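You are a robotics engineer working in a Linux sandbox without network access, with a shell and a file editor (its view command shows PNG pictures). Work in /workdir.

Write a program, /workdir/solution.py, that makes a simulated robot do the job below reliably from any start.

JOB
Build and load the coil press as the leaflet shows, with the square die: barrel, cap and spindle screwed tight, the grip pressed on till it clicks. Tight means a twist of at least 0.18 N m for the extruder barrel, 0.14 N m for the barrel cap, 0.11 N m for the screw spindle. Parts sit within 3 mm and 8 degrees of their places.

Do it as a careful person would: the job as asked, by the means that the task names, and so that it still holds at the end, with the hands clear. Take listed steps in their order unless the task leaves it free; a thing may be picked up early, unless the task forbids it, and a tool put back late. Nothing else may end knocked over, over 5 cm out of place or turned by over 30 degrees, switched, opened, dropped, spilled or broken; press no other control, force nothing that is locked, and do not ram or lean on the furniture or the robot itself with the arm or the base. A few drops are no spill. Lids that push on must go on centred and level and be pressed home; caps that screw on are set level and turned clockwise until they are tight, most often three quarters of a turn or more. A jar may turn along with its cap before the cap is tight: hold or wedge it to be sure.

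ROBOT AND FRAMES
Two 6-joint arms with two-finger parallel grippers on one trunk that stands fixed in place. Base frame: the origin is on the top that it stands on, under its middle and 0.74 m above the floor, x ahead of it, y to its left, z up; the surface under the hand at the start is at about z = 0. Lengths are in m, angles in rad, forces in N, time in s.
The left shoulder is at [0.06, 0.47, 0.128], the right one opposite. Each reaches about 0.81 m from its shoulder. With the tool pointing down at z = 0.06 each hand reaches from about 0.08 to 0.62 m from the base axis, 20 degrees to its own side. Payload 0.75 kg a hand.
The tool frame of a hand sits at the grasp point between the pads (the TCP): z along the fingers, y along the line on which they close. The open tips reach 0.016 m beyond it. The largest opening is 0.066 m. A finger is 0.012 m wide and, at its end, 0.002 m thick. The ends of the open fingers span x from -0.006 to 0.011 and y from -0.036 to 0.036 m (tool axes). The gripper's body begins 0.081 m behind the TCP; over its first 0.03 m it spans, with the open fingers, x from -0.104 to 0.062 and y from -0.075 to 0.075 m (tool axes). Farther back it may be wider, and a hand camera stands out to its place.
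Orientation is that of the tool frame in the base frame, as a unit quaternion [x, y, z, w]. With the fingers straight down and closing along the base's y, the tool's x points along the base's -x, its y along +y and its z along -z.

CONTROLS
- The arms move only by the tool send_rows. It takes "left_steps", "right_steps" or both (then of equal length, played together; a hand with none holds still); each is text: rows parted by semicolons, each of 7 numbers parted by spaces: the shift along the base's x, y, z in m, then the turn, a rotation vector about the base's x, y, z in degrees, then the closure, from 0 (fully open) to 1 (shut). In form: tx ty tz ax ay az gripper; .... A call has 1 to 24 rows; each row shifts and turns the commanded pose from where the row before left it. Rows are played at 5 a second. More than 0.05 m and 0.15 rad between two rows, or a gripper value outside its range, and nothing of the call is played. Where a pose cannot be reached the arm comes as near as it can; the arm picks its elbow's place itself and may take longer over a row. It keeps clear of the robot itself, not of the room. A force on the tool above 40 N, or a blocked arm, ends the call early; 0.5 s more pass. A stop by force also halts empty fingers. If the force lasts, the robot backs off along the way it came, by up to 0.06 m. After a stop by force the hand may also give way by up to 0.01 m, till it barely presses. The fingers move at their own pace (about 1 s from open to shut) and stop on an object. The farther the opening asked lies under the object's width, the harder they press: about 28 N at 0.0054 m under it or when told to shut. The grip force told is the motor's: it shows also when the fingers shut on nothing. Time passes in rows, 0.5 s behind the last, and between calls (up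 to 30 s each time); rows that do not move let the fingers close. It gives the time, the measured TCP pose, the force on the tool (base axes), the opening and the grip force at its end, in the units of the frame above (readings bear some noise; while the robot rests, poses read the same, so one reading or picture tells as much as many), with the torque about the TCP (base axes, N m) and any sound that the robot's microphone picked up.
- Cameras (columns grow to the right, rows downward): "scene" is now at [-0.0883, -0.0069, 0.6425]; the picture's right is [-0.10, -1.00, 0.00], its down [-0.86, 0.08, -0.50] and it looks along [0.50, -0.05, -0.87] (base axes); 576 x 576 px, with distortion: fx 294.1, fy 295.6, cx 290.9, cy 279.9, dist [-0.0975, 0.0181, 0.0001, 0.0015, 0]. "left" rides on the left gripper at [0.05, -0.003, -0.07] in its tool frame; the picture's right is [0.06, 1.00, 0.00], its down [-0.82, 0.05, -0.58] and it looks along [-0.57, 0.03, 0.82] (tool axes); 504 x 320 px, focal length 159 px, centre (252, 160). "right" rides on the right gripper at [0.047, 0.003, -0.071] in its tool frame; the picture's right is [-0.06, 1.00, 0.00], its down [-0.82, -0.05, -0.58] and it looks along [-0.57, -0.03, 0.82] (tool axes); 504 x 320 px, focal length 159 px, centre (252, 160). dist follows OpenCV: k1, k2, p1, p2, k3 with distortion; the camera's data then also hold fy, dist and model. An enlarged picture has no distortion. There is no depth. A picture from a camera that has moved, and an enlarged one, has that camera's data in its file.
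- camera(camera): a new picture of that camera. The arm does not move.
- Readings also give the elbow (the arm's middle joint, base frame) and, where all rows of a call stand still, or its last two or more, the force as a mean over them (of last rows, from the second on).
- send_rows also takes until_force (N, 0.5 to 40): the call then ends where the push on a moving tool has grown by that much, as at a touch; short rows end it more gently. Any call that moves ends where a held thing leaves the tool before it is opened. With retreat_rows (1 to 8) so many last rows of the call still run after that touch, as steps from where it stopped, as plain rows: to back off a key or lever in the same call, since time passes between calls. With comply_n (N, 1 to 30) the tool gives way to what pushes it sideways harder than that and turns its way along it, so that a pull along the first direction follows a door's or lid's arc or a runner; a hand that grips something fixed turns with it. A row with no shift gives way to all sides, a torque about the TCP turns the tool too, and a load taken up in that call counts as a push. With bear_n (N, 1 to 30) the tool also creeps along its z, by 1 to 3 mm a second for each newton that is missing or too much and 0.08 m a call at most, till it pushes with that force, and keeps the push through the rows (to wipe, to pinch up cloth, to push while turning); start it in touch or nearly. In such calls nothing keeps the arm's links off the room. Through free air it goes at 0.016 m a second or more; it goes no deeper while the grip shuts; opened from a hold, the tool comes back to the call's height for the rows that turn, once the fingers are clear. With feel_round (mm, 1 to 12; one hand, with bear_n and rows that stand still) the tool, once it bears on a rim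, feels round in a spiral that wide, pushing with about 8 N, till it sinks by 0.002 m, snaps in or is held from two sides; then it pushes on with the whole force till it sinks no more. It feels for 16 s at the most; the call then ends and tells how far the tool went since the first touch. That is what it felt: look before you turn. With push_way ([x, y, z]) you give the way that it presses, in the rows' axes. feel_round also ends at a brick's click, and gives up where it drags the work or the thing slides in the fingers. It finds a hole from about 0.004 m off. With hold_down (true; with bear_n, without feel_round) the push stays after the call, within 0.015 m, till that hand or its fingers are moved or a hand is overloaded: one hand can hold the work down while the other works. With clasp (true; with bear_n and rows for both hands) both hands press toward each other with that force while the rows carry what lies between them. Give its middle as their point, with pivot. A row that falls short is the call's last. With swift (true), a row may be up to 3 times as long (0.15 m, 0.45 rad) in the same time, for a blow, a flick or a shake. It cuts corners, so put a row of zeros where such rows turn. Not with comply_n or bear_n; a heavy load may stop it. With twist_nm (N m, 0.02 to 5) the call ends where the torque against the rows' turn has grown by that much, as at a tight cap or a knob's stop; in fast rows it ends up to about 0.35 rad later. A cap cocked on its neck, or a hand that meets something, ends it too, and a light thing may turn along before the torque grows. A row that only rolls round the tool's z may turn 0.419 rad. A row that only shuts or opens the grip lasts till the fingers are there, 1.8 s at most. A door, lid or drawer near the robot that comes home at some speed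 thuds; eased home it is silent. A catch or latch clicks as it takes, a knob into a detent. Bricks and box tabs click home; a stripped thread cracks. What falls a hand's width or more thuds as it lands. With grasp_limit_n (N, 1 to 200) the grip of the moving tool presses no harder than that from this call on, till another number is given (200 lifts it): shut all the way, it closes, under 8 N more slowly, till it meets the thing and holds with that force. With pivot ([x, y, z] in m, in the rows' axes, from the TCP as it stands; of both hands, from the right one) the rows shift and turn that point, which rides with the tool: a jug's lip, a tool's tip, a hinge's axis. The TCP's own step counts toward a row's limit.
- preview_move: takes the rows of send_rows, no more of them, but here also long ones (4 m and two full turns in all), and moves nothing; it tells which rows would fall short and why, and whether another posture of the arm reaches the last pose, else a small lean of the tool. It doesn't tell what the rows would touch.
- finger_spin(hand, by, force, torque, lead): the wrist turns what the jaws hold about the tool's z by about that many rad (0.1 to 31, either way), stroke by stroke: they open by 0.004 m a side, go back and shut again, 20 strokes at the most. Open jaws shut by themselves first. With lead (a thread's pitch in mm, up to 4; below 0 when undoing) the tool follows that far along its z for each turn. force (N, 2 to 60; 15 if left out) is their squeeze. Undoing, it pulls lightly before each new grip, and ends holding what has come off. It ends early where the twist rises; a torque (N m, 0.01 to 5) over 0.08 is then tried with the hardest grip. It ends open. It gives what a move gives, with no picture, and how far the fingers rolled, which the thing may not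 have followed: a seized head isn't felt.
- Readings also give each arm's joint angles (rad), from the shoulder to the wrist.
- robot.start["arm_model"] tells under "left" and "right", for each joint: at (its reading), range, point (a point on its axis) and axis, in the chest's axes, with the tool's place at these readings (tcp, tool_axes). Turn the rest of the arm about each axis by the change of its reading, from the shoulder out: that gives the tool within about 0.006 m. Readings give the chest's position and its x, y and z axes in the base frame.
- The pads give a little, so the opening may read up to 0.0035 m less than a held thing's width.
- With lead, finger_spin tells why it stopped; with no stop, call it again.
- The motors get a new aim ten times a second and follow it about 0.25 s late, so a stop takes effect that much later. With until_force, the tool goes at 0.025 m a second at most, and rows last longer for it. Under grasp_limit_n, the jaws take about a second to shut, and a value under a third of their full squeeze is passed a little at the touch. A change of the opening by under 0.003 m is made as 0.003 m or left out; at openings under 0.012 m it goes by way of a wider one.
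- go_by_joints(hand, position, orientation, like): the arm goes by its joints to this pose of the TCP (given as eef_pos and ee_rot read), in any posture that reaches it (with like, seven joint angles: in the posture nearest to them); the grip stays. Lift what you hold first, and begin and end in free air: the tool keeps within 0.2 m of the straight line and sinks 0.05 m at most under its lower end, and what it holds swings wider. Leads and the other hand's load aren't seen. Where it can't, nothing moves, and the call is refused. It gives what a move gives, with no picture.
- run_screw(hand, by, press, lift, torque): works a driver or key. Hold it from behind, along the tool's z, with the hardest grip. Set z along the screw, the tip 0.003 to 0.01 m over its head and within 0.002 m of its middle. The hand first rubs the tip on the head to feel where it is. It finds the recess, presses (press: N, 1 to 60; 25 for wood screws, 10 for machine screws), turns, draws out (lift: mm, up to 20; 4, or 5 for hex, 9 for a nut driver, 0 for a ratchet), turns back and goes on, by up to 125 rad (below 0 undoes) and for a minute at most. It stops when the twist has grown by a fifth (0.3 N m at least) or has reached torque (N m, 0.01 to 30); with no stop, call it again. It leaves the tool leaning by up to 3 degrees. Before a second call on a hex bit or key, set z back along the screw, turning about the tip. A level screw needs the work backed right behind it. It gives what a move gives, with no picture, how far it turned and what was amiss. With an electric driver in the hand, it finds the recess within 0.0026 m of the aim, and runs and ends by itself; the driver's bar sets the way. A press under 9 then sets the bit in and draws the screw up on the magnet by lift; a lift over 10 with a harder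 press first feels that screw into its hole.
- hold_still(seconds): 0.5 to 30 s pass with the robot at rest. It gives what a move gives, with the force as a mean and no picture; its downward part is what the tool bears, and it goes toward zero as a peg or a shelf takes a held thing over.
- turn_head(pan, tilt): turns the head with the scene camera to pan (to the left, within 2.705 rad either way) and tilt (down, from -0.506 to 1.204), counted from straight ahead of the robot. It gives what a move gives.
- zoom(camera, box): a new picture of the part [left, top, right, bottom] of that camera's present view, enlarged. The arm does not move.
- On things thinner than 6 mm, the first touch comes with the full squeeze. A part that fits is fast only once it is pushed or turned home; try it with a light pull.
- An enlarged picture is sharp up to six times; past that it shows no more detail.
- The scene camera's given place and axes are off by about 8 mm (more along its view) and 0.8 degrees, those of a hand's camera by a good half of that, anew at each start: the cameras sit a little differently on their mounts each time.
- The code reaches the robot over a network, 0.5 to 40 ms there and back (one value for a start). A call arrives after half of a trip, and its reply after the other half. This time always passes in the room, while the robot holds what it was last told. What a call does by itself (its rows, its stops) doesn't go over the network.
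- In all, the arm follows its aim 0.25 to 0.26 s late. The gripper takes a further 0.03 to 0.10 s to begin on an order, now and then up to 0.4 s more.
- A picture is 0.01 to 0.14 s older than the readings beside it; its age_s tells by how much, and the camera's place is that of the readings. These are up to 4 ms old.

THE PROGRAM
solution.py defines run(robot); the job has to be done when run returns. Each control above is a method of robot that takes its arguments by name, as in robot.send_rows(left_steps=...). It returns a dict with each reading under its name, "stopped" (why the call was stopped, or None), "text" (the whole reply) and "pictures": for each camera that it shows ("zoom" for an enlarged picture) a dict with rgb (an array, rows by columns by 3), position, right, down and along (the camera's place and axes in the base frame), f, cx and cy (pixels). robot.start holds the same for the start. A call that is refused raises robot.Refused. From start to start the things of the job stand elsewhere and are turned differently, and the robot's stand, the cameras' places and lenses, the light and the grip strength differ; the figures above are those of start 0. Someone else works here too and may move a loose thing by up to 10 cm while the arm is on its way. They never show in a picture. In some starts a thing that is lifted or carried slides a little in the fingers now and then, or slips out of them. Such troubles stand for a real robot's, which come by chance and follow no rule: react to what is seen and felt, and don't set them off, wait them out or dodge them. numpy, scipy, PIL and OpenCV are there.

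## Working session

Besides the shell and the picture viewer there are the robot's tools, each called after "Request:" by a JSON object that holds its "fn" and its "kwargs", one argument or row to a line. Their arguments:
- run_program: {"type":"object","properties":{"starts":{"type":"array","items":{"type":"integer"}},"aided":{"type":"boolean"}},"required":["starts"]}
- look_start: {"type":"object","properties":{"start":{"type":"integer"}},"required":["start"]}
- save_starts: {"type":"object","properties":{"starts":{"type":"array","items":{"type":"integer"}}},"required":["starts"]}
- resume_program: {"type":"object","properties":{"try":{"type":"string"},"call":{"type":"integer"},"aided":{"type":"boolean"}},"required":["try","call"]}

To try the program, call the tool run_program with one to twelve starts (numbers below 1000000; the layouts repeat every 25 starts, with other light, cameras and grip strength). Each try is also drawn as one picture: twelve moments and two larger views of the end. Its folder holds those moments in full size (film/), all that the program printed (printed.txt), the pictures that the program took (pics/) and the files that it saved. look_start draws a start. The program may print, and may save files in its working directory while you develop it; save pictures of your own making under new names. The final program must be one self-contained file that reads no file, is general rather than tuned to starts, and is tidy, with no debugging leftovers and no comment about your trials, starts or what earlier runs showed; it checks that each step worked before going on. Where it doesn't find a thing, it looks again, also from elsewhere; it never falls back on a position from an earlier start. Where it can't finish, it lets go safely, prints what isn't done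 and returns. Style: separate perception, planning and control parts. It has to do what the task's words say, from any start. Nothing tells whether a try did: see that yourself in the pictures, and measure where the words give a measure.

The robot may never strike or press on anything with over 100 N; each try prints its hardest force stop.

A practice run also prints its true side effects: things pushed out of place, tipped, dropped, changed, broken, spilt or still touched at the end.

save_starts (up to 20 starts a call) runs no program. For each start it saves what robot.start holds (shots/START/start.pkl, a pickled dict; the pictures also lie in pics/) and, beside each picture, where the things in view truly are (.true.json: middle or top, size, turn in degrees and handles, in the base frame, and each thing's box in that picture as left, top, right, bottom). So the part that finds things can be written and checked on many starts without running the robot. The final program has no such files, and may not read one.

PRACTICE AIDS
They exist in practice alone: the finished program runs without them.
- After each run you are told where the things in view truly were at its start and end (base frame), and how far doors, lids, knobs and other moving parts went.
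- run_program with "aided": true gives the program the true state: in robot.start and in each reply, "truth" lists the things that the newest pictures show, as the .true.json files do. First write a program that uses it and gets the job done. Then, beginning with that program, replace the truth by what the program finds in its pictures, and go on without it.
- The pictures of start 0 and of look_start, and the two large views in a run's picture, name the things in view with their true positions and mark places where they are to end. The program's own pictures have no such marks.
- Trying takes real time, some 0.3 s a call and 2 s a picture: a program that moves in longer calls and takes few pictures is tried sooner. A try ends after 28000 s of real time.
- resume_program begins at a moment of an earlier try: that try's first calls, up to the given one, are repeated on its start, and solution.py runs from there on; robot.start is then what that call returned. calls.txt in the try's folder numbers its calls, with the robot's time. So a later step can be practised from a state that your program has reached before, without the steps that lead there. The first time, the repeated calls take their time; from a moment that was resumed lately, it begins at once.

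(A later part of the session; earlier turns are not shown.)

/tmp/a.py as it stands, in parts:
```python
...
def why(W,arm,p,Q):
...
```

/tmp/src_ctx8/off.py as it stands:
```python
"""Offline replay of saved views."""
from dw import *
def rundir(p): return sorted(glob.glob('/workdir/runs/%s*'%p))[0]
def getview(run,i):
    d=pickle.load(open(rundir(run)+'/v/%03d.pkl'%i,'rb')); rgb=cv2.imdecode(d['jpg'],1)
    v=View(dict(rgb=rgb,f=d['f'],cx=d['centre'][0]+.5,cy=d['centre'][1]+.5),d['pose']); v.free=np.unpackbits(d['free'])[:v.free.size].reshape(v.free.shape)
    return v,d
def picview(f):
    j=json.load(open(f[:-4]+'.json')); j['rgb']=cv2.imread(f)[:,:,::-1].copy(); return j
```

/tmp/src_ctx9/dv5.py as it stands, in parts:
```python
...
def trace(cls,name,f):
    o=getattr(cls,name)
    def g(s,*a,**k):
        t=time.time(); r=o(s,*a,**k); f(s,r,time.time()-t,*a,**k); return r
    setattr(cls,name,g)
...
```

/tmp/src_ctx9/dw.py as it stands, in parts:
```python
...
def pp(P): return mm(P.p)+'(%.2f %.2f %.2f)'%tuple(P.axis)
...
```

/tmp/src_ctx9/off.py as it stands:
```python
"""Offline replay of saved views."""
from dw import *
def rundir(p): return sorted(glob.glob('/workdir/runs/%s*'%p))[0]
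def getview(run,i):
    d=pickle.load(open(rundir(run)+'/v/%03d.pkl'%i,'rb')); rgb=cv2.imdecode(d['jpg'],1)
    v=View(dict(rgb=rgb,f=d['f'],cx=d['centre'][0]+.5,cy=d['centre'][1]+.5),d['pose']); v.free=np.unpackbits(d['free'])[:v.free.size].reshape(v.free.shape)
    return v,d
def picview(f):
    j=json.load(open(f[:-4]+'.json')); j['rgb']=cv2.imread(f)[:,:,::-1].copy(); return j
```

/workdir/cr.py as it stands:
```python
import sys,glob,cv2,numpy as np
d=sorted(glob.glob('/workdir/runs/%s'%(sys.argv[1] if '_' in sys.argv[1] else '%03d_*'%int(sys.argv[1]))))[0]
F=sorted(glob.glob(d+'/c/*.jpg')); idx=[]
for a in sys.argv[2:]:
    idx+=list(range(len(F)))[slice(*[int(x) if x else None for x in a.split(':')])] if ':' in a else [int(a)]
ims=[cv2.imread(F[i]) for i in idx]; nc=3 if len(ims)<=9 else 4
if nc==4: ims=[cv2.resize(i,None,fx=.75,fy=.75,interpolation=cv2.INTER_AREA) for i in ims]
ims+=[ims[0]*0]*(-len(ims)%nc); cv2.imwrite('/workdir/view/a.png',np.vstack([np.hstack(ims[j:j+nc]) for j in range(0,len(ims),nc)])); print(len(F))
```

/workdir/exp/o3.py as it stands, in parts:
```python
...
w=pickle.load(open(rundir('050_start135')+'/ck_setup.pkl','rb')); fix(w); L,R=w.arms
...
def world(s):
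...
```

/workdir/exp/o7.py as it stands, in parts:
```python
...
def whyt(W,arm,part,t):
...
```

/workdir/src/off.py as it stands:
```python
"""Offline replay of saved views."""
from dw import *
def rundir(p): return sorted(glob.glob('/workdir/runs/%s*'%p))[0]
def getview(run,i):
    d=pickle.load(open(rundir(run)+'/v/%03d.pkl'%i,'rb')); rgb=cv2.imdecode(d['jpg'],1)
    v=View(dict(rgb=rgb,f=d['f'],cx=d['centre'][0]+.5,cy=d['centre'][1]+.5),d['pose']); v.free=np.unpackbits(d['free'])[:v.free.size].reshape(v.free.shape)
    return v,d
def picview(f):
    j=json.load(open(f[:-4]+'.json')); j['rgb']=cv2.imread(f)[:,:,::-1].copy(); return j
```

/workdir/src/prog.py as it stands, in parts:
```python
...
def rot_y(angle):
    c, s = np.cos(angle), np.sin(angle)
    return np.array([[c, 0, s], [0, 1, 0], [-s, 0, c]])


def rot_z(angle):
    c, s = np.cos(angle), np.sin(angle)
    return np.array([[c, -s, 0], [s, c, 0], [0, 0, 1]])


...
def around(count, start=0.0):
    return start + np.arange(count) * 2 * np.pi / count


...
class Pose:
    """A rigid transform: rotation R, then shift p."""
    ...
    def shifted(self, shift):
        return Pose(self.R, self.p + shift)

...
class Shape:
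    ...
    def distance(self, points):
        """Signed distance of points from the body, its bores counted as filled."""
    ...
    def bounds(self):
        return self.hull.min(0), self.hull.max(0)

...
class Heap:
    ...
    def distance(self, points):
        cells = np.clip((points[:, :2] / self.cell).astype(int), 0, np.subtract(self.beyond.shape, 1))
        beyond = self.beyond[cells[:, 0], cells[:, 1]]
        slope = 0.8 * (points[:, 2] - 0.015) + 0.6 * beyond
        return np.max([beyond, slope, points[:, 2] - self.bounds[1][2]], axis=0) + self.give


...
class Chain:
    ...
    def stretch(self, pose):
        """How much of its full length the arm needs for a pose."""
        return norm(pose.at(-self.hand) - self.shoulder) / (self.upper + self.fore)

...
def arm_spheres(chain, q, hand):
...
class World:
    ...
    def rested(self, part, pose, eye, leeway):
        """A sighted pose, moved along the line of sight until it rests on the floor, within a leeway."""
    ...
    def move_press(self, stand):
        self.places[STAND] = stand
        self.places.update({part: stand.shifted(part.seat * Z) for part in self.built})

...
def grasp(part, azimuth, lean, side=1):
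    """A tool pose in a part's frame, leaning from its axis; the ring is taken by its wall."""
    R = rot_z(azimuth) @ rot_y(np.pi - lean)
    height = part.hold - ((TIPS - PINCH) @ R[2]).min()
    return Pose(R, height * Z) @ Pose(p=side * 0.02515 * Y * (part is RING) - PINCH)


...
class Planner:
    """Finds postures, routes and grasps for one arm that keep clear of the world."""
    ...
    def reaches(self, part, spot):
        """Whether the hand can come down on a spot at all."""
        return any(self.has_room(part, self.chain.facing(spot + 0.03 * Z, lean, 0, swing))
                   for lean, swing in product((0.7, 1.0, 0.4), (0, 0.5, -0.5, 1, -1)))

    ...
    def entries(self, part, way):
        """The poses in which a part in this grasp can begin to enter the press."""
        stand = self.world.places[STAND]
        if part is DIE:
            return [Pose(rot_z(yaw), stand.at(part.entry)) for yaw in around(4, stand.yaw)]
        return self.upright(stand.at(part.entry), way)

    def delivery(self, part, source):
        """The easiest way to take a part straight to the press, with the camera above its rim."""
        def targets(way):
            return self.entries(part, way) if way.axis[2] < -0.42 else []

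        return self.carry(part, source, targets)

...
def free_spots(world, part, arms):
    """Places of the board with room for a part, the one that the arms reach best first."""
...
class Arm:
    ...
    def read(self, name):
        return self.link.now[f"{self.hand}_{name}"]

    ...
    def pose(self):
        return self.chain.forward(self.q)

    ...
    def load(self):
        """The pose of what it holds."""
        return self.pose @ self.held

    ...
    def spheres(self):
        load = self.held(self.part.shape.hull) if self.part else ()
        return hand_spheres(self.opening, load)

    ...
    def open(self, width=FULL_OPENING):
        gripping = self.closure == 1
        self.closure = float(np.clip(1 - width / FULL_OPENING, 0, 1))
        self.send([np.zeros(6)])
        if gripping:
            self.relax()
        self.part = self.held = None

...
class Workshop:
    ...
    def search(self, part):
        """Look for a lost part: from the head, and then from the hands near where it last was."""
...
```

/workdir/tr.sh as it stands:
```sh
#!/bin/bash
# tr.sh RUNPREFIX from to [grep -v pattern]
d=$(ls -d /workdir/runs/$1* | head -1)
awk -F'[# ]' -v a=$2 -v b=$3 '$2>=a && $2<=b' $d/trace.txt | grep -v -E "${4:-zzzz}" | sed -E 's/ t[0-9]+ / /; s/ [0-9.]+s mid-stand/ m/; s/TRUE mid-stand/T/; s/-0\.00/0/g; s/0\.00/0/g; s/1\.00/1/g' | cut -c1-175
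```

```bash
cd /workdir && cat > /tmp/b.py <<'E'
exec(open('/tmp/a.py').read().split('for s,ks')[0])
for s in (17,10):
    W,d=world(s); p=SPINDLE; W.built=ORDER[:7]; W.move_press(W.places[STAND])
    for q in CHARGE+[CAP]: W.places.pop(q,None)
    W.move_press(W.places[STAND])
    sh=[sp for sp in free_spots(W,p,[L,R]) if Planner(W,L).reaches(p,sp) and Planner(W,R).reaches(p,sp)]
    level = Pose(rot_y(np.pi / 2), (-p.height / 2, 0, p.shape.bounds[1][0]))
    for sp in sh[:12]:
        T=Planner(W,R); print(s,sp.round(2),['%.1f'%T.delivery(p,Pose(rot_z(y),sp)@level).cost for y in around(12)])
    print(why(W,R,p,Pose(rot_z(np.radians(240)),sh[0])@level))
E
python /tmp/b.py | sed "s/'inf'/-/g; s/'//g"
```

```text
17 [0.42 0.01 0.01] [-, -, -, -, -, -, -, -, -, -, -, -]
{strain: 109, board eaflet stand gring redie barrel yplug piston elcap: 19, board eaflet: 15, board stand gring redie barrel yplug piston elcap: 11, board eaflet(arm): 9, eaflet stand gring barrel elcap: 7}Traceback (most recent call last):
  File "/tmp/b.py", line 10, in <module>
    print(why(W,R,p,Pose(rot_z(np.radians(240)),sh[0])@level))
                                                ~~^^^
IndexError: list index out of range
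```

```bash
cd /workdir && cat > /tmp/b.py <<'E'
exec(open('/tmp/a.py').read().split('for s,ks')[0])
for s in (17,):
    W,d=world(s); p=SPINDLE; W.built=ORDER[:7]; W.move_press(W.places[STAND])
    for lean in (52,56,60,63,66,70):
        way=grasp(p,0,np.radians(lean)); print(lean,[(whyt(W,L,p,tg@way),round(L.chain.stretch(tg@way),3)) for tg in Planner(W,L).entries(p,way)[:3]])
    print(L.chain.hand, L.chain.upper+L.chain.fore)
    for low in (0,1):
        if low: W.built=[]; [W.places.pop(q,None) for q in ORDER if q is not GRIP]
        print([sp.round(2)[:2].tolist() for sp in free_spots(W,p,[L,R]) if Planner(W,L).reaches(p,sp) and Planner(W,R).reaches(p,sp)])
E
python /tmp/b.py | sed "s/'inf'/-/g; s/'//g"
```

```text
52 [(inf eaflet -10@187, 1.006), (inf eaflet -33@187, 1.022), (-, 1.022)]
56 [(inf eaflet -3@187, 0.985), (inf eaflet -35@187, 1.002), (-, 1.002)]
60 [(1.3, 0.965), (2.1 eaflet -14@187, 0.983), (2.1, 0.983)]
63 [(1.1, 0.951), (1.6 eaflet -6@186, 0.97), (1.6, 0.97)]
66 [(1.1, 0.938), (1.2 eaflet -3@186, 0.958), (1.2, 0.958)]
70 [(1.1, 0.922), (1.1 eaflet -1@186, 0.942), (1.1, 0.942)]
0.1997208301605018 0.6058527076776411
[[0.42, 0.01]]
[[0.42, 0.01], [0.46, 0.01], [0.44, 0.05], [0.5, 0.01], [0.48, 0.05], [0.54, 0.01], [0.52, 0.05], [0.58, 0.01], [0.5, -0.03], [0.56, 0.05], [0.54, -0.03], [0.58, -0.03]]
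```

```bash
cd /workdir && ./tr.sh 051_start165 900 1400 'foot|delivery|place ' | head -70; ./tr.sh 051_start165 90 110 'foot|delivery|place '
```

```text
#90  c18 l sealing ring [428.5 -98.6 13.1](-0.01 0.02 1) e0.89 c0.96 s0.86 d [5.4 -5.3 0.1] m [-183.7 -242.5 3.5] T [-183.0 -240.0 6.0] y120 t0
#90 PICK l sealing ring cost 1.0 lean 40 tool [ 0.41 -0.49 -0.77] -> [612.2 144.0 80.0](0 0 1)
#93  c19 l sealing ring [428.4 -97.2 12.7](-0.01 0.01 1) e0.86 c1 s0.85 d [-0.1 1.4 -0.4] m [-183.8 -241.1 3.2] T [-183.0 -240.0 6.0] y120 t0
#103 shut 20 op 0.0 F 26
#105 >> Trouble: the fingers missed the sealing ring.
#108  c20 l sealing ring [428.3 -98.5 13.0](-0.01 0.01 1) e0.88 c0.96 s0.84 d [-0.1 0.1 -0.1] m [-183.9 -242.4 3.5] T [-183.0 -240.0 6.0] y120 t0
#108 PICK l sealing ring cost 1.0 lean 40 tool [ 0.41 -0.49 -0.77] -> [612.2 144.0 80.0](0 0 1)
```

```bash
cd /workdir && ./tr.sh 051_start164 940 1000 'delivery|place ' | head -50
```

```text
#941  c139 l ck hand grip [496.6 94.2 13.5](0.01 0 1) e0.76 c1 s0.77 d [-1.4 1.7 -0.5] m [-45.9 154.5 12.0] T [-46.0 151.0 10.0] y115 t0
#944 shut 200 op 55.0 F 32
#946  c140 l ck hand grip [501.3 92.7 57.0](0 0 1) e0.70 c1 s0.63 d [-0.3 -0.6 -1.3] m [-41.4 153.0 55.5] T [-43.0 150.0 55.0] y116 t0
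#946 held [6.3 -0.1 22.4](-0.41 0 -0.91) op 0.055
#946 picked held [6.3 -0.1 22.4](-0.41 0 -0.91) op 0.055
#946 LAY l black hand grip [439.6 11.0 12.0](0 0 1)
#948  c141 l ck hand grip [439.1 9.7 52.9](0 0 1) e0.70 c1 s0.63 d [-0.2 0.3 0.3] m [-103.5 70.0 51.4] T [-104.0 66.0 50.0] y105 t0
#948 held [6.6 -0.1 22.0](-0.41 0 -0.91) op 0.055
#958  c142 r ck hand grip [439.4 8.6 16.1](-0.01 0.01 1) e0.73 c0.93 s0.68 d [0.1 -1.6 3.1] m [-103.4 68.9 14.6] T [-104.0 67.0 10.0] y105 t0
#958 PICK r black hand grip cost 1.2 lean 52 tool [ 0.14  0.78 -0.62] -> [542.7 -60.2 231.5](0 0 1)
#962  c143 r ck hand grip [440.6 7.4 11.9](0.01 0 1) e0.85 c1 s0.71 d [0.2 -2.1 -2.1] m [-102.0 67.6 10.4] T [-104.0 67.0 10.0] y105 t0
#965 shut 200 op 54.9 F 33
#967  c144 r ck hand grip [441.9 8.1 55.7](0 0 1) e0.85 c1 s0.52 d [-1.2 -0.5 -0.5] m [-100.7 68.3 54.2] T [-102.0 68.0 54.0] y105 t0
#967 held [14.0 0.4 18.8](-0.79 -0.01 -0.62) op 0.0549
#967 picked held [14.0 0.4 18.8](-0.79 -0.01 -0.62) op 0.0549
#969  c145 r stand [543.3 -56.3 12.1](0 -0.01 1) e0.63 c1 s0.59 d [0.5 3.6 0.5] 0.7s
#971  c146 r ck hand grip [544.1 -59.1 251.2](0 0 1) e0.82 c1 s0.52 d [-0.2 -0.3 -0.1] m [1.6 -0.9 249.2] T [3.0 1.0 249.0] y66 t1
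#971 held [14.3 0.3 18.5](-0.79 -0.01 -0.61) op 0.0549
#971 LEAD r black hand grip lean 52 stretch 0.88 [0.0 0.0]
#972     foot [-3.1 -2.3 229.3] aim [-1.9 -1.6 230.0] tilt 0.09 F [16 14  4]
#973     foot [-2.4 -1.6 229.9] aim [-2.0 -1.7 230.4] tilt 0.10 F [12  9  0]
#974     foot [-2.3 -2.5 217.8] aim [-1.9 -1.6 220.0] tilt 0.10 F [ 4  3 11]
#975     foot [0.3 -0.6 207.0] aim [1.9 1.6 219.0] tilt 0.07 F [-17 -16  -2]
#976     foot [1.2 -1.1 207.3] aim [0.8 0.6 204.0] tilt 0.01 F [-20 -18  -1]
#976 led in [1.2 -1.1 207.3] tilt 0.01 F [-20. -18.  -1.] op 54.9
#977  c147 r ck hand grip [544.6 -61.3 221.5](-0.02 -0.01 1) e0.49 c1 s0.42 d [0.8 -2.1 2.2] m [1.9 -3.2 219.5] T [2.0 0.0 217.0] y65 t4
#977   on press [-3.1 -2.1 209.5](-0.01 0.02 1) yaw -130
#980 TEXT ['heard: snap']
#983 >> Trouble: the right arm has no free way.
#984 >> Trouble: the right arm has no free way.
#985 >> Trouble: the right arm has no free way.
#986 >> Trouble: the right arm has no free way.
#987 >> Trouble: the right arm has no free way.
#988 >> Trouble: the right arm has no free way.
#989 >> Trouble: the right arm has no free way.
#990 >> Trouble: the right arm has no free way.
#991 >> Trouble: the right arm has no free way.
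#991 >> Stopped: the black hand grip could not be built in. Not built in: black hand grip.
#991 >> Trouble: the right arm has no free way.
#991 end wall 1639 cpu 288 {'turn_head': array([1.  , 0.44, 0.  ]), 'camera': array([1.  , 0.68, 0.  ]), 'send_rows': array([ 811.  , 1097.36, 5505.  ]), 'zoom': array([178.  
```

```bash
cd /workdir && cat > /tmp/b.py <<'E'
import sys; sys.path.insert(0,'/workdir/src')
from off import *
r=rundir('051_start164'); w=pickle.load(open(r+'/ck_8.pkl','rb')); W=w.world; log=pickle.load(open(r+'/log.pkl','rb'))[1]
L,R=w.arms
W.move_press(Pose(W.places[STAND].R,(.5433,-.0563,.012))); W.places[GRIP]=W.places[STAND].shifted(.2095*Z)
for i in range(975,986):
    if 'right_eef_pos' in log[i][2]:
        w.link.now=log[i][2]; sp=arm_spheres(R.chain,R.q,R.spheres())
        o={}
        for th,Q in W.places.items():
            d=th.shape.distance(Q.inv(sp[:,:3]))-sp[:,3]
            if d.min()<.02: o[th.name]=(round(d.min()*1000),int(d.argmin()))
        print(i,log[i][0],pp(R.pose),R.opening,o,R.q.round(2))
E
python /tmp/b.py; tail -30 runs/051_start165/printed.txt | cut -c1-150; grep -n "no hand" runs/051_start165/trace.txt | head -3
```

```text
975 send_rows [539.1 -63.3 242.0](0.61 0.51 -0.61) 0.0549 {'black hand grip': (-2, 4), 'screw spindle': (12, 2)} [ 0.71  0.38  1.25 -0.01  0.59  0.01]
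977 send_rows [541.8 -62.9 241.1](0.64 0.53 -0.56) 0.0549 {'black hand grip': (-3, 16), 'screw spindle': (11, 2)} [ 0.71  0.37  1.3  -0.04  0.5   0.03]
978 send_rows [543.8 -63.1 240.3](0.65 0.53 -0.54) 0.0549 {'black hand grip': (-4, 16), 'screw spindle': (9, 2)} [ 0.71  0.37  1.32 -0.05  0.45  0.04]
979 send_rows [543.7 -62.0 234.5](0.66 0.54 -0.52) 0.0548 {'black hand grip': (-4, 12), 'screw spindle': (9, 2)} [ 0.71  0.37  1.36 -0.05  0.4   0.06]
980 send_rows [542.7 -60.9 179.8](0.62 0.51 -0.60) 0.0658 {'black hand grip': (16, 36), 'extruder barrel': (9, 2), 'extruder piston': (16, 2), 'barrel cap': (3, 2)} [ 0.71  0.43  1.38 -0.04  0.4   0.04]
981 send_rows [537.9 -67.6 225.6](0.62 0.50 -0.60) 0.0658 {'black hand grip': (1, 12), 'screw spindle': (14, 4)} [ 0.71  0.37  1.32 -0.04  0.52  0.03]
982 send_rows [538.0 -67.5 226.1](0.62 0.50 -0.60) 0.0658 {'black hand grip': (1, 12), 'screw spindle': (14, 4)} [ 0.71  0.37  1.32 -0.04  0.52  0.03]
983 send_rows [538.0 -67.6 227.5](0.62 0.51 -0.60) 0.0658 {'black hand grip': (1, 12), 'screw spindle': (14, 4)} [ 0.71  0.37  1.32 -0.04  0.52  0.03]
984 send_rows [537.9 -67.3 228.4](0.62 0.51 -0.60) 0.0658 {'black hand grip': (1, 0), 'screw spindle': (14, 8)} [ 0.71  0.37  1.32 -0.04  0.52  0.03]
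985 send_rows [538.1 -67.3 229.2](0.62 0.51 -0.60) 0.0658 {'black hand grip': (1, 0), 'screw spindle': (14, 8)} [ 0.71  0.37  1.32 -0.04  0.52  0.03]
#105 Trouble: the fingers missed the sealing ring.
#123 Trouble: the sealing ring slipped out of the fingers.
#160 The sealing ring is in place.
#174 Trouble: stopped in row 19 (right hand): the held thing left the tool; the commanded pose is now the measured one.
#175 Trouble: the square die slipped out of the fingers.
#217 The square die is in place.
#413 The extruder barrel stopped turning under a twist of 0.04 N m.
#415 The extruder barrel is in place.
#477 The terracotta clay plug is in place.
#518 The white clay plug is in place.
#557 The extruder piston is in place.
#685 The barrel cap stopped turning under a twist of 0.19 N m.
#687 The barrel cap is in place.
#691 Trouble: no hand can take the screw spindle as it lies.
#695 Trouble: no hand can take the screw spindle as it lies.
#699 Trouble: no hand can take the screw spindle as it lies.
#715 Trouble: the screw spindle is not where it was seen.
#767 Trouble: the screw spindle is not where it was seen.
#812 Trouble: the screw spindle is nowhere to be seen.
#828 Trouble: no hand can take the screw spindle as it lies.
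#833 Trouble: no hand can take the screw spindle as it lies.
#838 Trouble: no hand can take the screw spindle as it lies.
#883 Trouble: the screw spindle is nowhere to be seen.
#883 Stopped: the screw spindle could not be built in. Not built in: screw spindle, black hand grip.
434:#691 t1507 >> Trouble: no hand can take the screw spindle as it lies.
441:#695 t1539 >> Trouble: no hand can take the screw spindle as it lies.
448:#699 t1573 >> Trouble: no hand can take the screw spindle as it lies.
```

```bash
cd /workdir && cat > /tmp/b.py <<'E'
import sys; sys.path.insert(0,'/workdir/src')
from off import *
for r in sorted(glob.glob('/workdir/runs/0[45]*')):
    try: log=pickle.load(open(r+'/log.pkl','rb'))[1]
    except Exception: continue
    for i,(c,k,a) in enumerate(log):
        if k.get('bear_n') and 'push_way' in k and r[-12:-9]>='049':
            h='left' if 'left_steps' in k else 'right'
            print(r[-12:],i,[round(log[j][2][h+'_eef_pos'][2]*1000) for j in range(i-2,min(i+4,len(log))) if h+'_eef_pos' in log[j][2]],[np.round(log[j][2][h+'_wrist_force']).tolist() for j in (i,i+1)])
            if '164' in r: print(a['text'][:900]); print(log[i+1][1],log[i+1][2]['text'][:300])
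E
python /tmp/b.py
```

```text
Traceback (most recent call last):
  File "/tmp/b.py", line 9, in <module>
    print(r[-12:],i,[round(log[j][2][h+'_eef_pos'][2]*1000) for j in range(i-2,min(i+4,len(log))) if h+'_eef_pos' in log[j][2]],[np.round(log[j][2][h+'_wrist_force']).tolist() for j in (i,i+1)])
                                                                                                                                          ~~~~~~~~~^^^^^^^^^^^^^^^^^^
KeyError: 'right_wrist_force'
```

```bash
cd /workdir && sed -i "s/for j in (i,i+1)\]/for j in (i-1,i,i+1) if h+'_wrist_force' in log[j][2]]/" /tmp/b.py; python /tmp/b.py
```

```text
s/043_start0 3 [245, 245] [[-3.0, -3.0, -2.0]]
s/045_start0 2 [243, 241, 241] [[12.0, 13.0, 10.0]]
s/045_start0 4 [241, 241, 241] [[10.0, 10.0, 12.0]]
s/045_start0 6 [241, 241, 240] [[9.0, 10.0, 16.0]]
s/045_start0 8 [241, 240, 240] [[10.0, 10.0, 21.0]]
s/045_start0 10 [240, 240, 239] [[7.0, 7.0, 24.0]]
s/045_start0 12 [240, 239, 238] [[5.0, 5.0, 26.0]]
s/045_start0 14 [239, 238] [[4.0, 6.0, 31.0]]
050_start125 804 [243, 240, 236, 197, 233] [[1.0, 1.0, 22.0], [-1.0, -2.0, 24.0]]
050_start125 805 [240, 236, 197, 233, 234] [[1.0, 1.0, 22.0], [-1.0, -2.0, 24.0], [1.0, 1.0, 5.0]]
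050_start125 836 [244, 242, 239, 200, 236] [[1.0, 1.0, 23.0], [-0.0, 1.0, 28.0]]
050_start125 837 [242, 239, 200, 236, 237] [[1.0, 1.0, 23.0], [-0.0, 1.0, 28.0], [-1.0, 0.0, 4.0]]
050_start125 865 [242, 241, 236, 198, 236] [[3.0, -0.0, 23.0], [0.0, -1.0, 26.0]]
050_start125 866 [241, 236, 198, 236, 236] [[3.0, -0.0, 23.0], [0.0, -1.0, 26.0], [1.0, 0.0, 4.0]]
050_start125 895 [242, 236, 234, 229, 180] [[2.0, 1.0, 22.0], [2.0, 0.0, 29.0]]
050_start125 896 [236, 234, 229, 180, 215] [[2.0, 1.0, 22.0], [2.0, 0.0, 29.0], [2.0, 1.0, 30.0]]
050_start125 897 [236, 234, 229, 180, 215, 215] [[2.0, 0.0, 29.0], [2.0, 1.0, 30.0], [1.0, -0.0, 4.0]]
050_start125 937 [242, 241, 238, 198, 234] [[2.0, -0.0, 24.0], [3.0, 1.0, 29.0]]
050_start125 938 [241, 238, 198, 234, 235] [[2.0, -0.0, 24.0], [3.0, 1.0, 29.0], [2.0, 1.0, 6.0]]
050_start125 968 [243, 242, 239, 200, 235] [[3.0, 1.0, 24.0], [3.0, 2.0, 31.0]]
050_start125 969 [242, 239, 200, 235, 236] [[3.0, 1.0, 24.0], [3.0, 2.0, 31.0], [1.0, 2.0, 3.0]]
050_start125 999 [243, 242, 240, 200, 236] [[2.0, 1.0, 24.0], [4.0, 4.0, 31.0]]
050_start125 1000 [242, 240, 200, 236, 237] [[2.0, 1.0, 24.0], [4.0, 4.0, 31.0], [1.0, 2.0, 6.0]]
050_start125 1033 [245, 243, 239, 200, 236] [[2.0, 2.0, 22.0], [3.0, 2.0, 29.0]]
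050_start125 1034 [243, 239, 200, 236, 237] [[2.0, 2.0, 22.0], [3.0, 2.0, 29.0], [-0.0, 0.0, 4.0]]
050_start125 1064 [244, 242, 239, 199, 235] [[2.0, 2.0, 24.0], [2.0, 0.0, 29.0]]
050_start125 1065 [242, 239, 199, 235, 235] [[2.0, 2.0, 24.0], [2.0, 0.0, 29.0], [2.0, 0.0, 5.0]]
050_start125 1097 [245, 242, 240, 198, 237] [[3.0, 1.0, 24.0], [3.0, 1.0, 30.0]]
050_start125 1098 [242, 240, 198, 237, 237] [[3.0, 1.0, 24.0], [3.0, 1.0, 30.0], [-4.0, -5.0, 1.0]]
050_start126 1071 [252, 252, 248, 236, 183] [[1.0, 2.0, 24.0], [2.0, 2.0, 30.0]]
050_start126 1072 [252, 248, 236, 183, 218] [[1.0, 2.0, 24.0], [2.0, 2.0, 30.0], [-2.0, -0.0, 32.0]]
050_start126 1073 [252, 248, 236, 183, 218, 218] [[2.0, 2.0, 30.0], [-2.0, -0.0, 32.0], [1.0, 2.0, 4.0]]
050_start126 1102 [248, 247, 241, 202, 238] [[1.0, 1.0, 24.0], [2.0, 2.0, 29.0]]
050_start126 1103 [247, 241, 202, 238, 239] [[1.0, 1.0, 24.0], [2.0, 2.0, 29.0], [1.0, 1.0, 4.0]]
050_start126 1131 [248, 246, 242, 202, 238] [[2.0, -0.0, 23.0], [0.0, -0.0, 28.0]]
050_start126 1132 [246, 242, 202, 238, 239] [[2.0, -0.0, 23.0], [0.0, -0.0, 28.0], [3.0, 3.0, 4.0]]
050_start126 1161 [246, 245, 242, 237, 187] [[2.0, 0.0, 23.0], [2.0, 1.0, 30.0]]
050_start126 1162 [245, 242, 237, 187, 222] [[2.0, 0.0, 23.0], [2.0, 1.0, 30.0], [1.0, 1.0, 30.0]]
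050_start126 1163 [245, 242, 237, 187, 222, 222] [[2.0, 1.0, 30.0], [1.0, 1.0, 30.0], [2.0, 0.0, 4.0]]
050_start126 1282 [245, 244, 241, 232, 177] [[1.0, -2.0, 23.0], [-0.0, -1.0, 27.0]]
050_start126 1283 [244, 241, 232, 177, 214] [[1.0, -2.0, 23.0], [-0.0, -1.0, 27.0], [3.0, -0.0, 29.0]]
050_start126 1284 [244, 241, 232, 177, 214, 215] [[-0.0, -1.0, 27.0], [3.0, -0.0, 29.0], [-1.0, -2.0, 3.0]]
050_start126 1317 [249, 248, 246, 206, 241] [[2.0, 3.0, 23.0], [4.0, 2.0, 31.0]]
050_start126 1318 [248, 246, 206, 241, 241] [[2.0, 3.0, 23.0], [4.0, 2.0, 31.0], [1.0, 1.0, 6.0]]
050_start126 1351 [250, 248, 242, 201, 238] [[2.0, 2.0, 26.0], [3.0, 5.0, 29.0]]
050_start126 1352 [248, 242, 201, 238, 239] [[2.0, 2.0, 26.0], [3.0, 5.0, 29.0], [-2.0, -2.0, 2.0]]
050_start133 669 [240, 239, 231, 211, 255] [[-2.0, -0.0, 27.0], [0.0, 4.0, 26.0]]
050_start133 670 [239, 231, 211, 255, 256] [[-2.0, -0.0, 27.0], [0.0, 4.0, 26.0], [-1.0, 1.0, 4.0]]
050_start133 697 [244, 243, 239, 218, 262] [[-0.0, 4.0, 30.0], [-0.0, 3.0, 31.0]]
050_start133 698 [243, 239, 218, 262, 262] [[-0.0, 4.0, 30.0], [-0.0, 3.0, 31.0], [-0.0, 2.0, 6.0]]
051_start151 931 [249, 248, 240, 202, 244] [[1.0, 0.0, 24.0], [-2.0, -0.0, 26.0]]
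051_start151 932 [248, 240, 202, 244, 245] [[1.0, 0.0, 24.0], [-2.0, -0.0, 26.0], [-0.0, 1.0, 4.0]]
051_start164 977 [243, 243, 242, 236, 181] [[-3.0, -4.0, 22.0], [-2.0, -3.0, 27.0]]
t: 1870.9
left_eef_pos: [0.2895, 0.5939, 0.278]
left_ee_rot: [-0.158, 0.987, 0.016, -0.024]
left_wrist_force: [1.8, 1.2, 0.1]
left_mean force: [2.3, 1.12, 0.28]
left_moment: [-0.01, -0.02, 0.01]
left_opening: 0.066
left_finger_force: 0.0
left_joint angles: [-0.461, -0.29, 0.0, 1.71, -0.045, 1.758, -0.154]
left_elbow: [0.0341, 0.4571, 0.4331]
right_eef_pos: [0.5342, -0.0555, 0.2427]
right_ee_rot: [-0.347, 0.809, 0.13, 0.457]
right_wrist_force: [-2.7, -3.5, 21.8]
right_mean force: [-4.01, -4.09, 16.95]
right_moment: [-0.17, 0.51, -0.01]
right_opening: 0.0549
right_finger_force: 32.9
right_joint angles: [0.731, 0.374, 0.0, 1.307, -0.089, 0.473, -0.023]
right_elbow: [0.1831, -0.36, 0.386]
right joints allow a turn about the tool's z of: [2.967, -2.967]
chest position: [-0.0, 0.0001, 0.1279]
chest axes: [[1.0, 0.0, 0.0004], [0.0, 1.0, 0.0], [-0.0004, 0.0, 1.0]]
head pan, tilt: [-0.002, 1.051]
{'right_steps': '0.000000 0.000000 0.000000 0.000000 0.000000 0.000000 1.000000;0.000000 0.000000 0.000000 0.000000 0.000000 0.000000 1.000000;0.000000 0.000000 0.000000 0.000000 0.000000 0.000000 1.000000;0.000000 0.000000 0.000000 0.000000 0.000000 0.000000 1.000000;0.000000 0.000000 0.000000 0.000000 0.000000 0.000000 1.000000;0.000000 0.000000 0.000000 0.000000 0.000000 0.000000 1.000000;0.000000 0.000000 0.000000 0.000000 0.000000 0.000000 1.000000;0.000000 0.000000 0.000000 0.000000 0.000000 0.000000 1.000000', 'bear_n': 24, 'push_way': [0, 0, -1]} t: 1873.1
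left_eef_pos: [0.2892, 0.594, 0.2782]
left_ee_rot: [-0.158, 0.987, 0.016, -0.024]
left_wrist_force: [2.0, 0.4, 0.4]
left_mean force: [2.21, 1.01, 0.3]
left_moment: [0.0, 0.0, 0.02]
left_opening: 0.066
left_finger_force: 0.0
left_joint angles: [-0.461, -0.29, 0.0, 1.71, -0.045, 1.758, -0.15
051_start164 978 [243, 242, 236, 181, 227] [[-3.0, -4.0, 22.0], [-2.0, -3.0, 27.0], [-2.0, -3.0, 32.0]]
t: 1873.1
left_eef_pos: [0.2892, 0.594, 0.2782]
left_ee_rot: [-0.158, 0.987, 0.016, -0.024]
left_wrist_force: [2.0, 0.4, 0.4]
left_mean force: [2.21, 1.01, 0.3]
left_moment: [0.0, 0.0, 0.02]
left_opening: 0.066
left_finger_force: 0.0
left_joint angles: [-0.461, -0.29, 0.0, 1.71, -0.045, 1.758, -0.154]
left_elbow: [0.0341, 0.4571, 0.4331]
right_eef_pos: [0.5358, -0.0553, 0.242]
right_ee_rot: [-0.345, 0.802, 0.132, 0.469]
right_wrist_force: [-1.9, -3.4, 26.9]
right_mean force: [-1.86, -2.31, 25.95]
right_moment: [-0.13, 0.37, -0.02]
right_opening: 0.0549
right_finger_force: 33.4
right_joint angles: [0.73, 0.37, 0.0, 1.335, -0.098, 0.422, -0.017]
right_elbow: [0.1819, -0.3611, 0.386]
right joints allow a turn about the tool's z of: [2.967, -2.967]
chest position: [-0.0, 0.0001, 0.1279]
chest axes: [[1.0, 0.0, 0.0005], [0.0, 1.0, 0.0], [-0.0005, 0.0, 1.0]]
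head pan, tilt: [-0.002, 1.051]
{'right_steps': '0.000000 0.000000 0.000000 0.000000 0.000000 0.000000 1.000000;0.000000 0.000000 0.000000 0.000000 0.000000 0.000000 1.000000;0.000000 0.000000 0.000000 0.000000 0.000000 0.000000 1.000000;0.000000 0.000000 0.000000 0.000000 0.000000 0.000000 1.000000;0.000000 0.000000 0.000000 0.000000 0.000000 0.000000 1.000000;0.000000 0.000000 0.000000 0.000000 0.000000 0.000000 1.000000;0.000000 0.000000 0.000000 0.000000 0.000000 0.000000 1.000000;0.000000 0.000000 0.000000 0.000000 0.000000 0.000000 1.000000', 'bear_n': 28, 'push_way': [0, 0, -1]} t: 1875.2
left_eef_pos: [0.2892, 0.594, 0.2783]
left_ee_rot: [-0.158, 0.987, 0.016, -0.024]
left_wrist_force: [2.2, 2.2, 0.3]
left_mean force: [1.85, 0.83, 0.17]
left_moment: [0.0, 0.02, 0.01]
left_opening: 0.066
left_finger_force: 0.0
left_joint angles: [-0.461, -0.291, 0.0, 1.71, -0.045, 1.758, -0
051_start164 979 [243, 242, 236, 181, 227, 228] [[-2.0, -3.0, 27.0], [-2.0, -3.0, 32.0], [0.0, 2.0, 3.0]]
t: 1875.2
left_eef_pos: [0.2892, 0.594, 0.2783]
left_ee_rot: [-0.158, 0.987, 0.016, -0.024]
left_wrist_force: [2.2, 2.2, 0.3]
left_mean force: [1.85, 0.83, 0.17]
left_moment: [0.0, 0.02, 0.01]
left_opening: 0.066
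left_finger_force: 0.0
left_joint angles: [-0.461, -0.291, 0.0, 1.71, -0.045, 1.758, -0.154]
left_elbow: [0.0341, 0.4571, 0.4331]
right_eef_pos: [0.5352, -0.054, 0.2362]
right_ee_rot: [-0.339, 0.799, 0.14, 0.476]
right_wrist_force: [-2.3, -2.6, 31.5]
right_mean force: [-3.16, -3.3, 29.94]
right_moment: [0.02, 0.56, 0.08]
right_opening: 0.0548
right_finger_force: 33.0
right_joint angles: [0.731, 0.368, 0.0, 1.367, -0.103, 0.37, 0.002]
right_elbow: [0.1819, -0.3611, 0.386]
right joints allow a turn about the tool's z of: [2.967, -2.967]
chest position: [-0.0, 0.0001, 0.1279]
chest axes: [[1.0, 0.0, 0.0006], [0.0, 1.0, 0.0], [-0.0006, 0.0, 1.0]]
head pan, tilt: [-0.002, 1.051]
hear
{'right_steps': '0.000000 0.000000 0.000000 0.000000 0.000000 0.000000 0.000000'} t: 1876.1
left_eef_pos: [0.2892, 0.594, 0.2783]
left_ee_rot: [-0.158, 0.987, 0.016, -0.024]
left_wrist_force: [1.8, 1.5, 0.1]
left_mean force: [1.97, 1.09, 0.08]
left_moment: [0.0, -0.03, 0.02]
left_opening: 0.066
left_finger_force: 0.1
left_joint angles: [-0.461, -0.291, 0.0, 1.71, -0.045, 1.758, -
```

```bash
cd /workdir && ./tr.sh 051_start165 687 700 'place '; ./tr.sh 051_start165 700 830 'place |c[0-9]+ l screw spindle.*s0.[0-3]' | head -20; cat > /tmp/b.py <<'E'
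exec(open('/tmp/a.py').read().split('for s,ks')[0])
r=rundir('051_start165'); w=pickle.load(open(r+'/ck_7.pkl','rb')); W=w.world; L,R=w.arms
import re
ln=[l for l in open(r+'/trace.txt') if l.startswith('#691') and ' screw spindle [' in l or l.startswith('#690') and ' screw spindle [' in l][0]
v,d=getview('051_start165',int(re.search(r' c(\d+) ',ln).group(1))); Q=W.rested(SPINDLE,d['result'].pose,v.pose.p,.002); W.places[SPINDLE]=Q
print(pp(Q),why(W,L,SPINDLE,Q)); print(pp(W.places[BOARD]),pp(W.places[GRIP]),Planner(W,L).delivery(SPINDLE,Q).cost,_f(W,SPINDLE,L,L).cost)
E
python /tmp/b.py
```

```text
#687 >> The barrel cap is in place.
#687 checkpoint 7 call 687
#687 ===== screw spindle wall 1289
#687   delivery l cost 2.3 0.2s
#687   delivery r cost inf 0.0s
#690  c98 l crew spindle [445.9 142.5 14.4](-0.66 0.75 0.06) e0.62 c1 s0.60 d [7.9 -5.7 -9.4] m [-195.6 34.0 3.3] T [-212.0 37.0 17.0] y-117 t81
#691  c99 l wooden block [448.9 200.1 8.9](-0.02 0.02 1) e0.81 c0.94 s0.76 d [2.6 -3.1 -1.6] 0.2s
#691   delivery l cost inf 0.2s
#691   ferry left 27.2 s cost inf
#691 >> Trouble: no hand can take the screw spindle as it lies.
#691   delivery l cost inf 0.3s
#691   delivery r cost inf 0.1s
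#694  c100 l crew spindle [445.4 143.4 16.0](-0.66 0.75 0.07) e0.61 c1 s0.60 d [1.1 -0.2 -5.2] m [-196.2 34.7 5.6] T [-212.0 37.0 17.0] y-117 t81
#695  c101 l wooden block [448.9 201.7 8.1](-0.02 -0.01 1) e0.74 c0.94 s0.69 d [-0.1 1.3 -0.8] 0.3s
#695   delivery l cost inf 0.3s
#695   ferry left 28.9 s cost inf
#695 >> Trouble: no hand can take the screw spindle as it lies.
#695   delivery l cost inf 0.3s
#695   delivery r cost inf 0.1s
#698  c102 l crew spindle [445.7 143.2 15.2](-0.66 0.74 0.06) e0.63 c1 s0.60 d [1.2 -0.6 -6.1] m [-196.0 34.4 4.5] T [-212.0 37.0 17.0] y-117 t81
#699  c103 l wooden block [449.1 200.3 8.3](-0.02 0.01 1) e0.79 c0.94 s0.74 d [0.3 -1.2 0.2] 0.3s
#699   delivery l cost inf 0.3s
#699   ferry left 32.7 s cost inf
#699 >> Trouble: no hand can take the screw spindle as it lies.
#699 SEARCH screw spindle
#707 survey 21.4s
#707   delivery l cost inf 0.2s
#707   delivery r cost inf 0.1s
#711  c104 l crew spindle [768.7 240.8 19.2](0.97 -0.14 0.18) e0.23 c0.92 s0.24 d [58.7 0.7 12.0] m [190.9 97.7 13.0] T [-212.0 37.0 17.0] y-117 t81
#715  c105 l crew spindle [756.2 212.5 13.2](0.93 0.01 0.37) e0.19 c0.93 s0.24 d [44.3 -21.8 13.4] m [176.6 75.2 14.5] T [-212.0 37.0 17.0] y-117 t81
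#715 >> Trouble: the screw spindle is not where it was seen.
#715 SEARCH screw spindle
#723 survey 34.5s
#760   delivery l cost inf 0.2s
#760   delivery r cost inf 0.1s
#763  c106 l crew spindle [819.5 326.9 22.0](-0.25 0.97 -0.09) e0.56 c0.90 s0.47 d [59.9 9.3 5.1] m [194.2 226.7 5.3] T [-212.0 37.0 17.0] y-117 t81
#767  c107 l crew spindle [774.8 323.6 -4.6](0.88 0.34 0.33) e0.26 c0.92 s0.33 d [59.2 -18.5 -5.2] m [193.4 198.9 -5.0] T [-212.0 37.0 17.0] y-117 t81
#767 >> Trouble: the screw spindle is not where it was seen.
#767 SEARCH screw spindle
#775 survey 34.5s
#812 >> Trouble: the screw spindle is nowhere to be seen.
#812 SEARCH screw spindle
#820 survey 34.8s
#823   delivery l cost inf 0.3s
#823   delivery r cost inf 0.1sTraceback (most recent call last):
  File "/tmp/b.py", line 4, in <module>
    ln=[l for l in open(r+'/trace.txt') if l.startswith('#691') and ' screw spindle [' in l or l.startswith('#690') and ' screw spindle [' in l][0]
       ~~~~~~~~~~~~~~~~~~~~~~~~~~~~~~~~~~~~~~~~~~~~~~~~~~~~~~~~~~~~~~~~~~~~~~~~~~~~~~~~~~~~~~~~~~~~~~~~~~~~~~~~~~~~~~~~~~~~~~~~~~~~~~~~~~~~~~~~~^^^
IndexError: list index out of range
```

```bash
cd /workdir && python cr.py 051_start165 98 99 && python - <<'E'
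import json,glob,numpy as np
for s in range(25):
    t=json.load(open(glob.glob('/workdir/shots/%d/pics/*scene*.true.json'%s)[0])); t=t['things'] if isinstance(t,dict) else t
    d={x['name']:x for x in t}
    print(s,d.get('screw spindle',{}).get('centre'),d.get('screw spindle',{}).get('tilt'),end=' | ')
E
```

```text
117
0 [0.446, 0.288, 0.012] 81 | 1 [0.618, 0.256, 0.021] 70 | 2 [0.521, 0.29, 0.018] 70 | 3 [0.59, 0.272, 0.017] 97 | 4 [0.341, 0.164, 0.012] 81 | 5 [0.356, 0.158, 0.012] 81 | 6 [0.533, 0.296, 0.016] 96 | 7 [0.488, 0.232, 0.024] 81 | 8 [0.297, -0.283, 0.024] 81 | 9 [0.481, 0.269, 0.017] 98 | 10 [0.33, 0.238, 0.012] 81 | 11 [0.519, 0.258, 0.021] 69 | 12 [0.36, 0.3, 0.012] 81 | 13 [0.361, -0.302, 0.012] 81 | 14 [0.449, 0.255, 0.024] 81 | 15 [0.407, 0.18, 0.024] 81 | 16 [0.488, 0.209, 0.024] 81 | 17 [0.475, 0.235, 0.024] 81 | 18 [0.527, 0.238, 0.024] 81 | 19 [0.661, 0.323, 0.012] 81 | 20 [0.516, 0.287, 0.012] 81 | 21 [0.457, 0.301, 0.012] 83 | 22 [0.474, 0.324, 0.012] 81 | 23 [0.512, 0.251, 0.024] 81 | 24 [0.408, 0.182, 0.024] 81 | 
```

View /workdir/view/a.png

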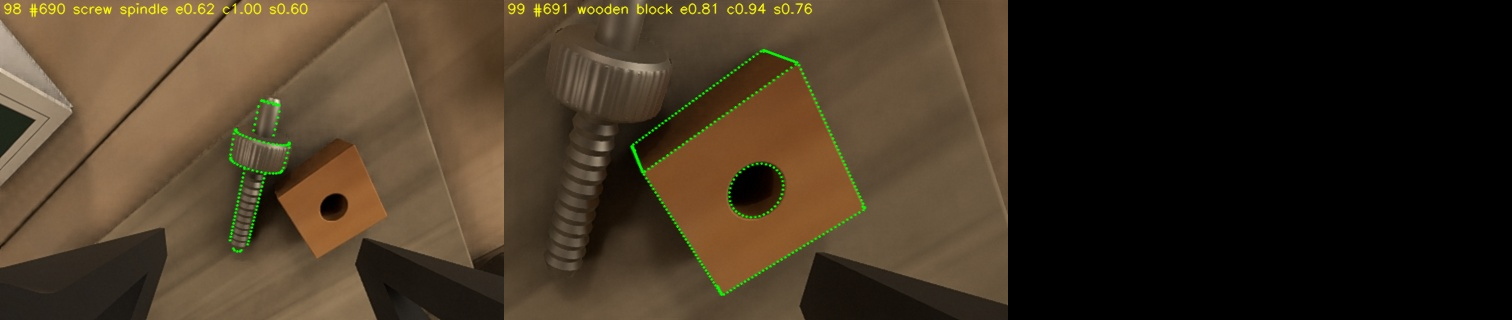

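```bash
cd /workdir && cat > /tmp/b.py <<'E'
exec(open('/tmp/a.py').read().split('for s,ks')[0])
r=rundir('051_start165'); w=pickle.load(open(r+'/ck_7.pkl','rb')); W=w.world; L,R=w.arms
v,d=getview('051_start165',98); Q=W.rested(SPINDLE,d['result'].pose,v.pose.p,.002); W.places[SPINDLE]=Q
v,d=getview('051_start165',99); B=d['result'].pose; W.places[BLOCK]=B
print(pp(Q),pp(B),BLOCK.shape.distance(B.inv(Q(SPINDLE.shape.hull))).min())
import o7
for rest in (0,1):
  if rest: W.places[BLOCK]=W.rested(BLOCK,B,v.pose.p,0); print(pp(W.places[BLOCK]),BLOCK.shape.distance(W.places[BLOCK].inv(Q(SPINDLE.shape.hull))).min())
  for op in (.016,.008,.005):
    prog.approach_width=o7.approach_width=lambda p: p.width+op
    print(op,why(W,L,SPINDLE,Q),Planner(W,L).delivery(SPINDLE,Q).cost)
E
python /tmp/b.py
```

```text
[444.2 143.4 21.9](-0.66 0.75 0.06) [448.9 200.1 8.9](-0.02 0.02 1.00) 0.006948938466599792
0.016 {'board block': 78, 'strain': 69, 'block': 48, 'board block cloths': 13, 'board': 12, 'board eaflet block': 7} inf
0.008 {'strain': 69, 'board block': 52, 'block': 30, 'board': 29, 'ok': 26, 'board eaflet': 14} 1.934792677824442
0.005 {'strain': 69, 'board block': 44, 'board': 32, 'block': 32, 'ok': 29, 'board eaflet': 14} 1.934792677824442
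[447.3 199.9 12.8](-0.02 0.02 1.00) 0.0054188280684904395
0.016 {'board block': 89, 'strain': 69, 'block': 48, 'board block cloths': 13, 'board eaflet block': 13, 'board eaflet': 1} inf
0.008 {'strain': 69, 'board block': 58, 'block': 51, 'board': 23, 'board eaflet': 11, 'board block cloths': 9} 3.612384785135527
0.005 {'strain': 69, 'board block': 49, 'block': 47, 'board': 27, 'ok': 14, 'board eaflet': 13} 2.0323800910075853
```

```bash
cd /workdir && cat > /tmp/b.py <<'E'
import glob,re
for r in sorted(glob.glob('/workdir/runs/051*')):
    out={};part=None;n=0
    for l in open(r+'/trace.txt'):
        if '=====' in l: part=l.split('=====')[1].split('wall')[0].strip(); n=0
        m=re.search(r'stroke (-?\d+) deg',l)
        if m: n+=1; ang=m.group(1); out.setdefault(part,[ang+'deg'])
        m=re.search(r'on press \[\S+ \S+ (\S+)\]',l)
        if m and part in out: out[part].append('%s(%d)'%(m.group(1),n)); n=0
    for p,v in out.items(): print(r[-3:],p[-7:],' '.join(v))
E
python /tmp/b.py
```

```text
151  barrel 34deg 60.8(4) 60.0(4) 59.0(4) 57.9(4) 56.9(4) 56.0(4) 54.9(4) 54.9(2) 54.8(2)
151 rel cap 52deg 143.4(4) 141.3(4) 139.5(4) 138.2(3) 138.0(2)
151 spindle 69deg 149.7(4) 146.7(4) 143.4(4) 141.8(2) 141.5(2)
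152  barrel 69deg 60.7(4) 58.8(4) 56.8(4) 55.9(4) 55.8(2)
152 rel cap 69deg 142.9(4) 140.6(4) 138.5(4) 138.0(2) 138.3(2)
153  barrel 52deg 60.6(4) 58.9(4) 56.9(4) 55.4(4) 55.4(2) 55.2(2)
160  barrel 86deg 59.3(4) 56.5(4) 55.4(2) 55.3(2) 55.1(2)
164  barrel 69deg 60.6(4) 58.6(4) 56.1(4) 56.0(2)
164 rel cap 86deg 141.8(4) 138.5(4) 137.6(2) 137.6(2)
164 spindle 52deg 151.3(4) 149.2(4) 146.4(4) 144.2(4) 142.5(3) 142.0(2) 142.4(2)
165  barrel 69deg 60.1(4) 57.8(4) 55.8(4) 54.9(2) 55.1(2) 55.1(2)
165 rel cap 86deg 141.3(4) 138.3(4) 137.5(2) 137.4(2) 137.8(2)
```

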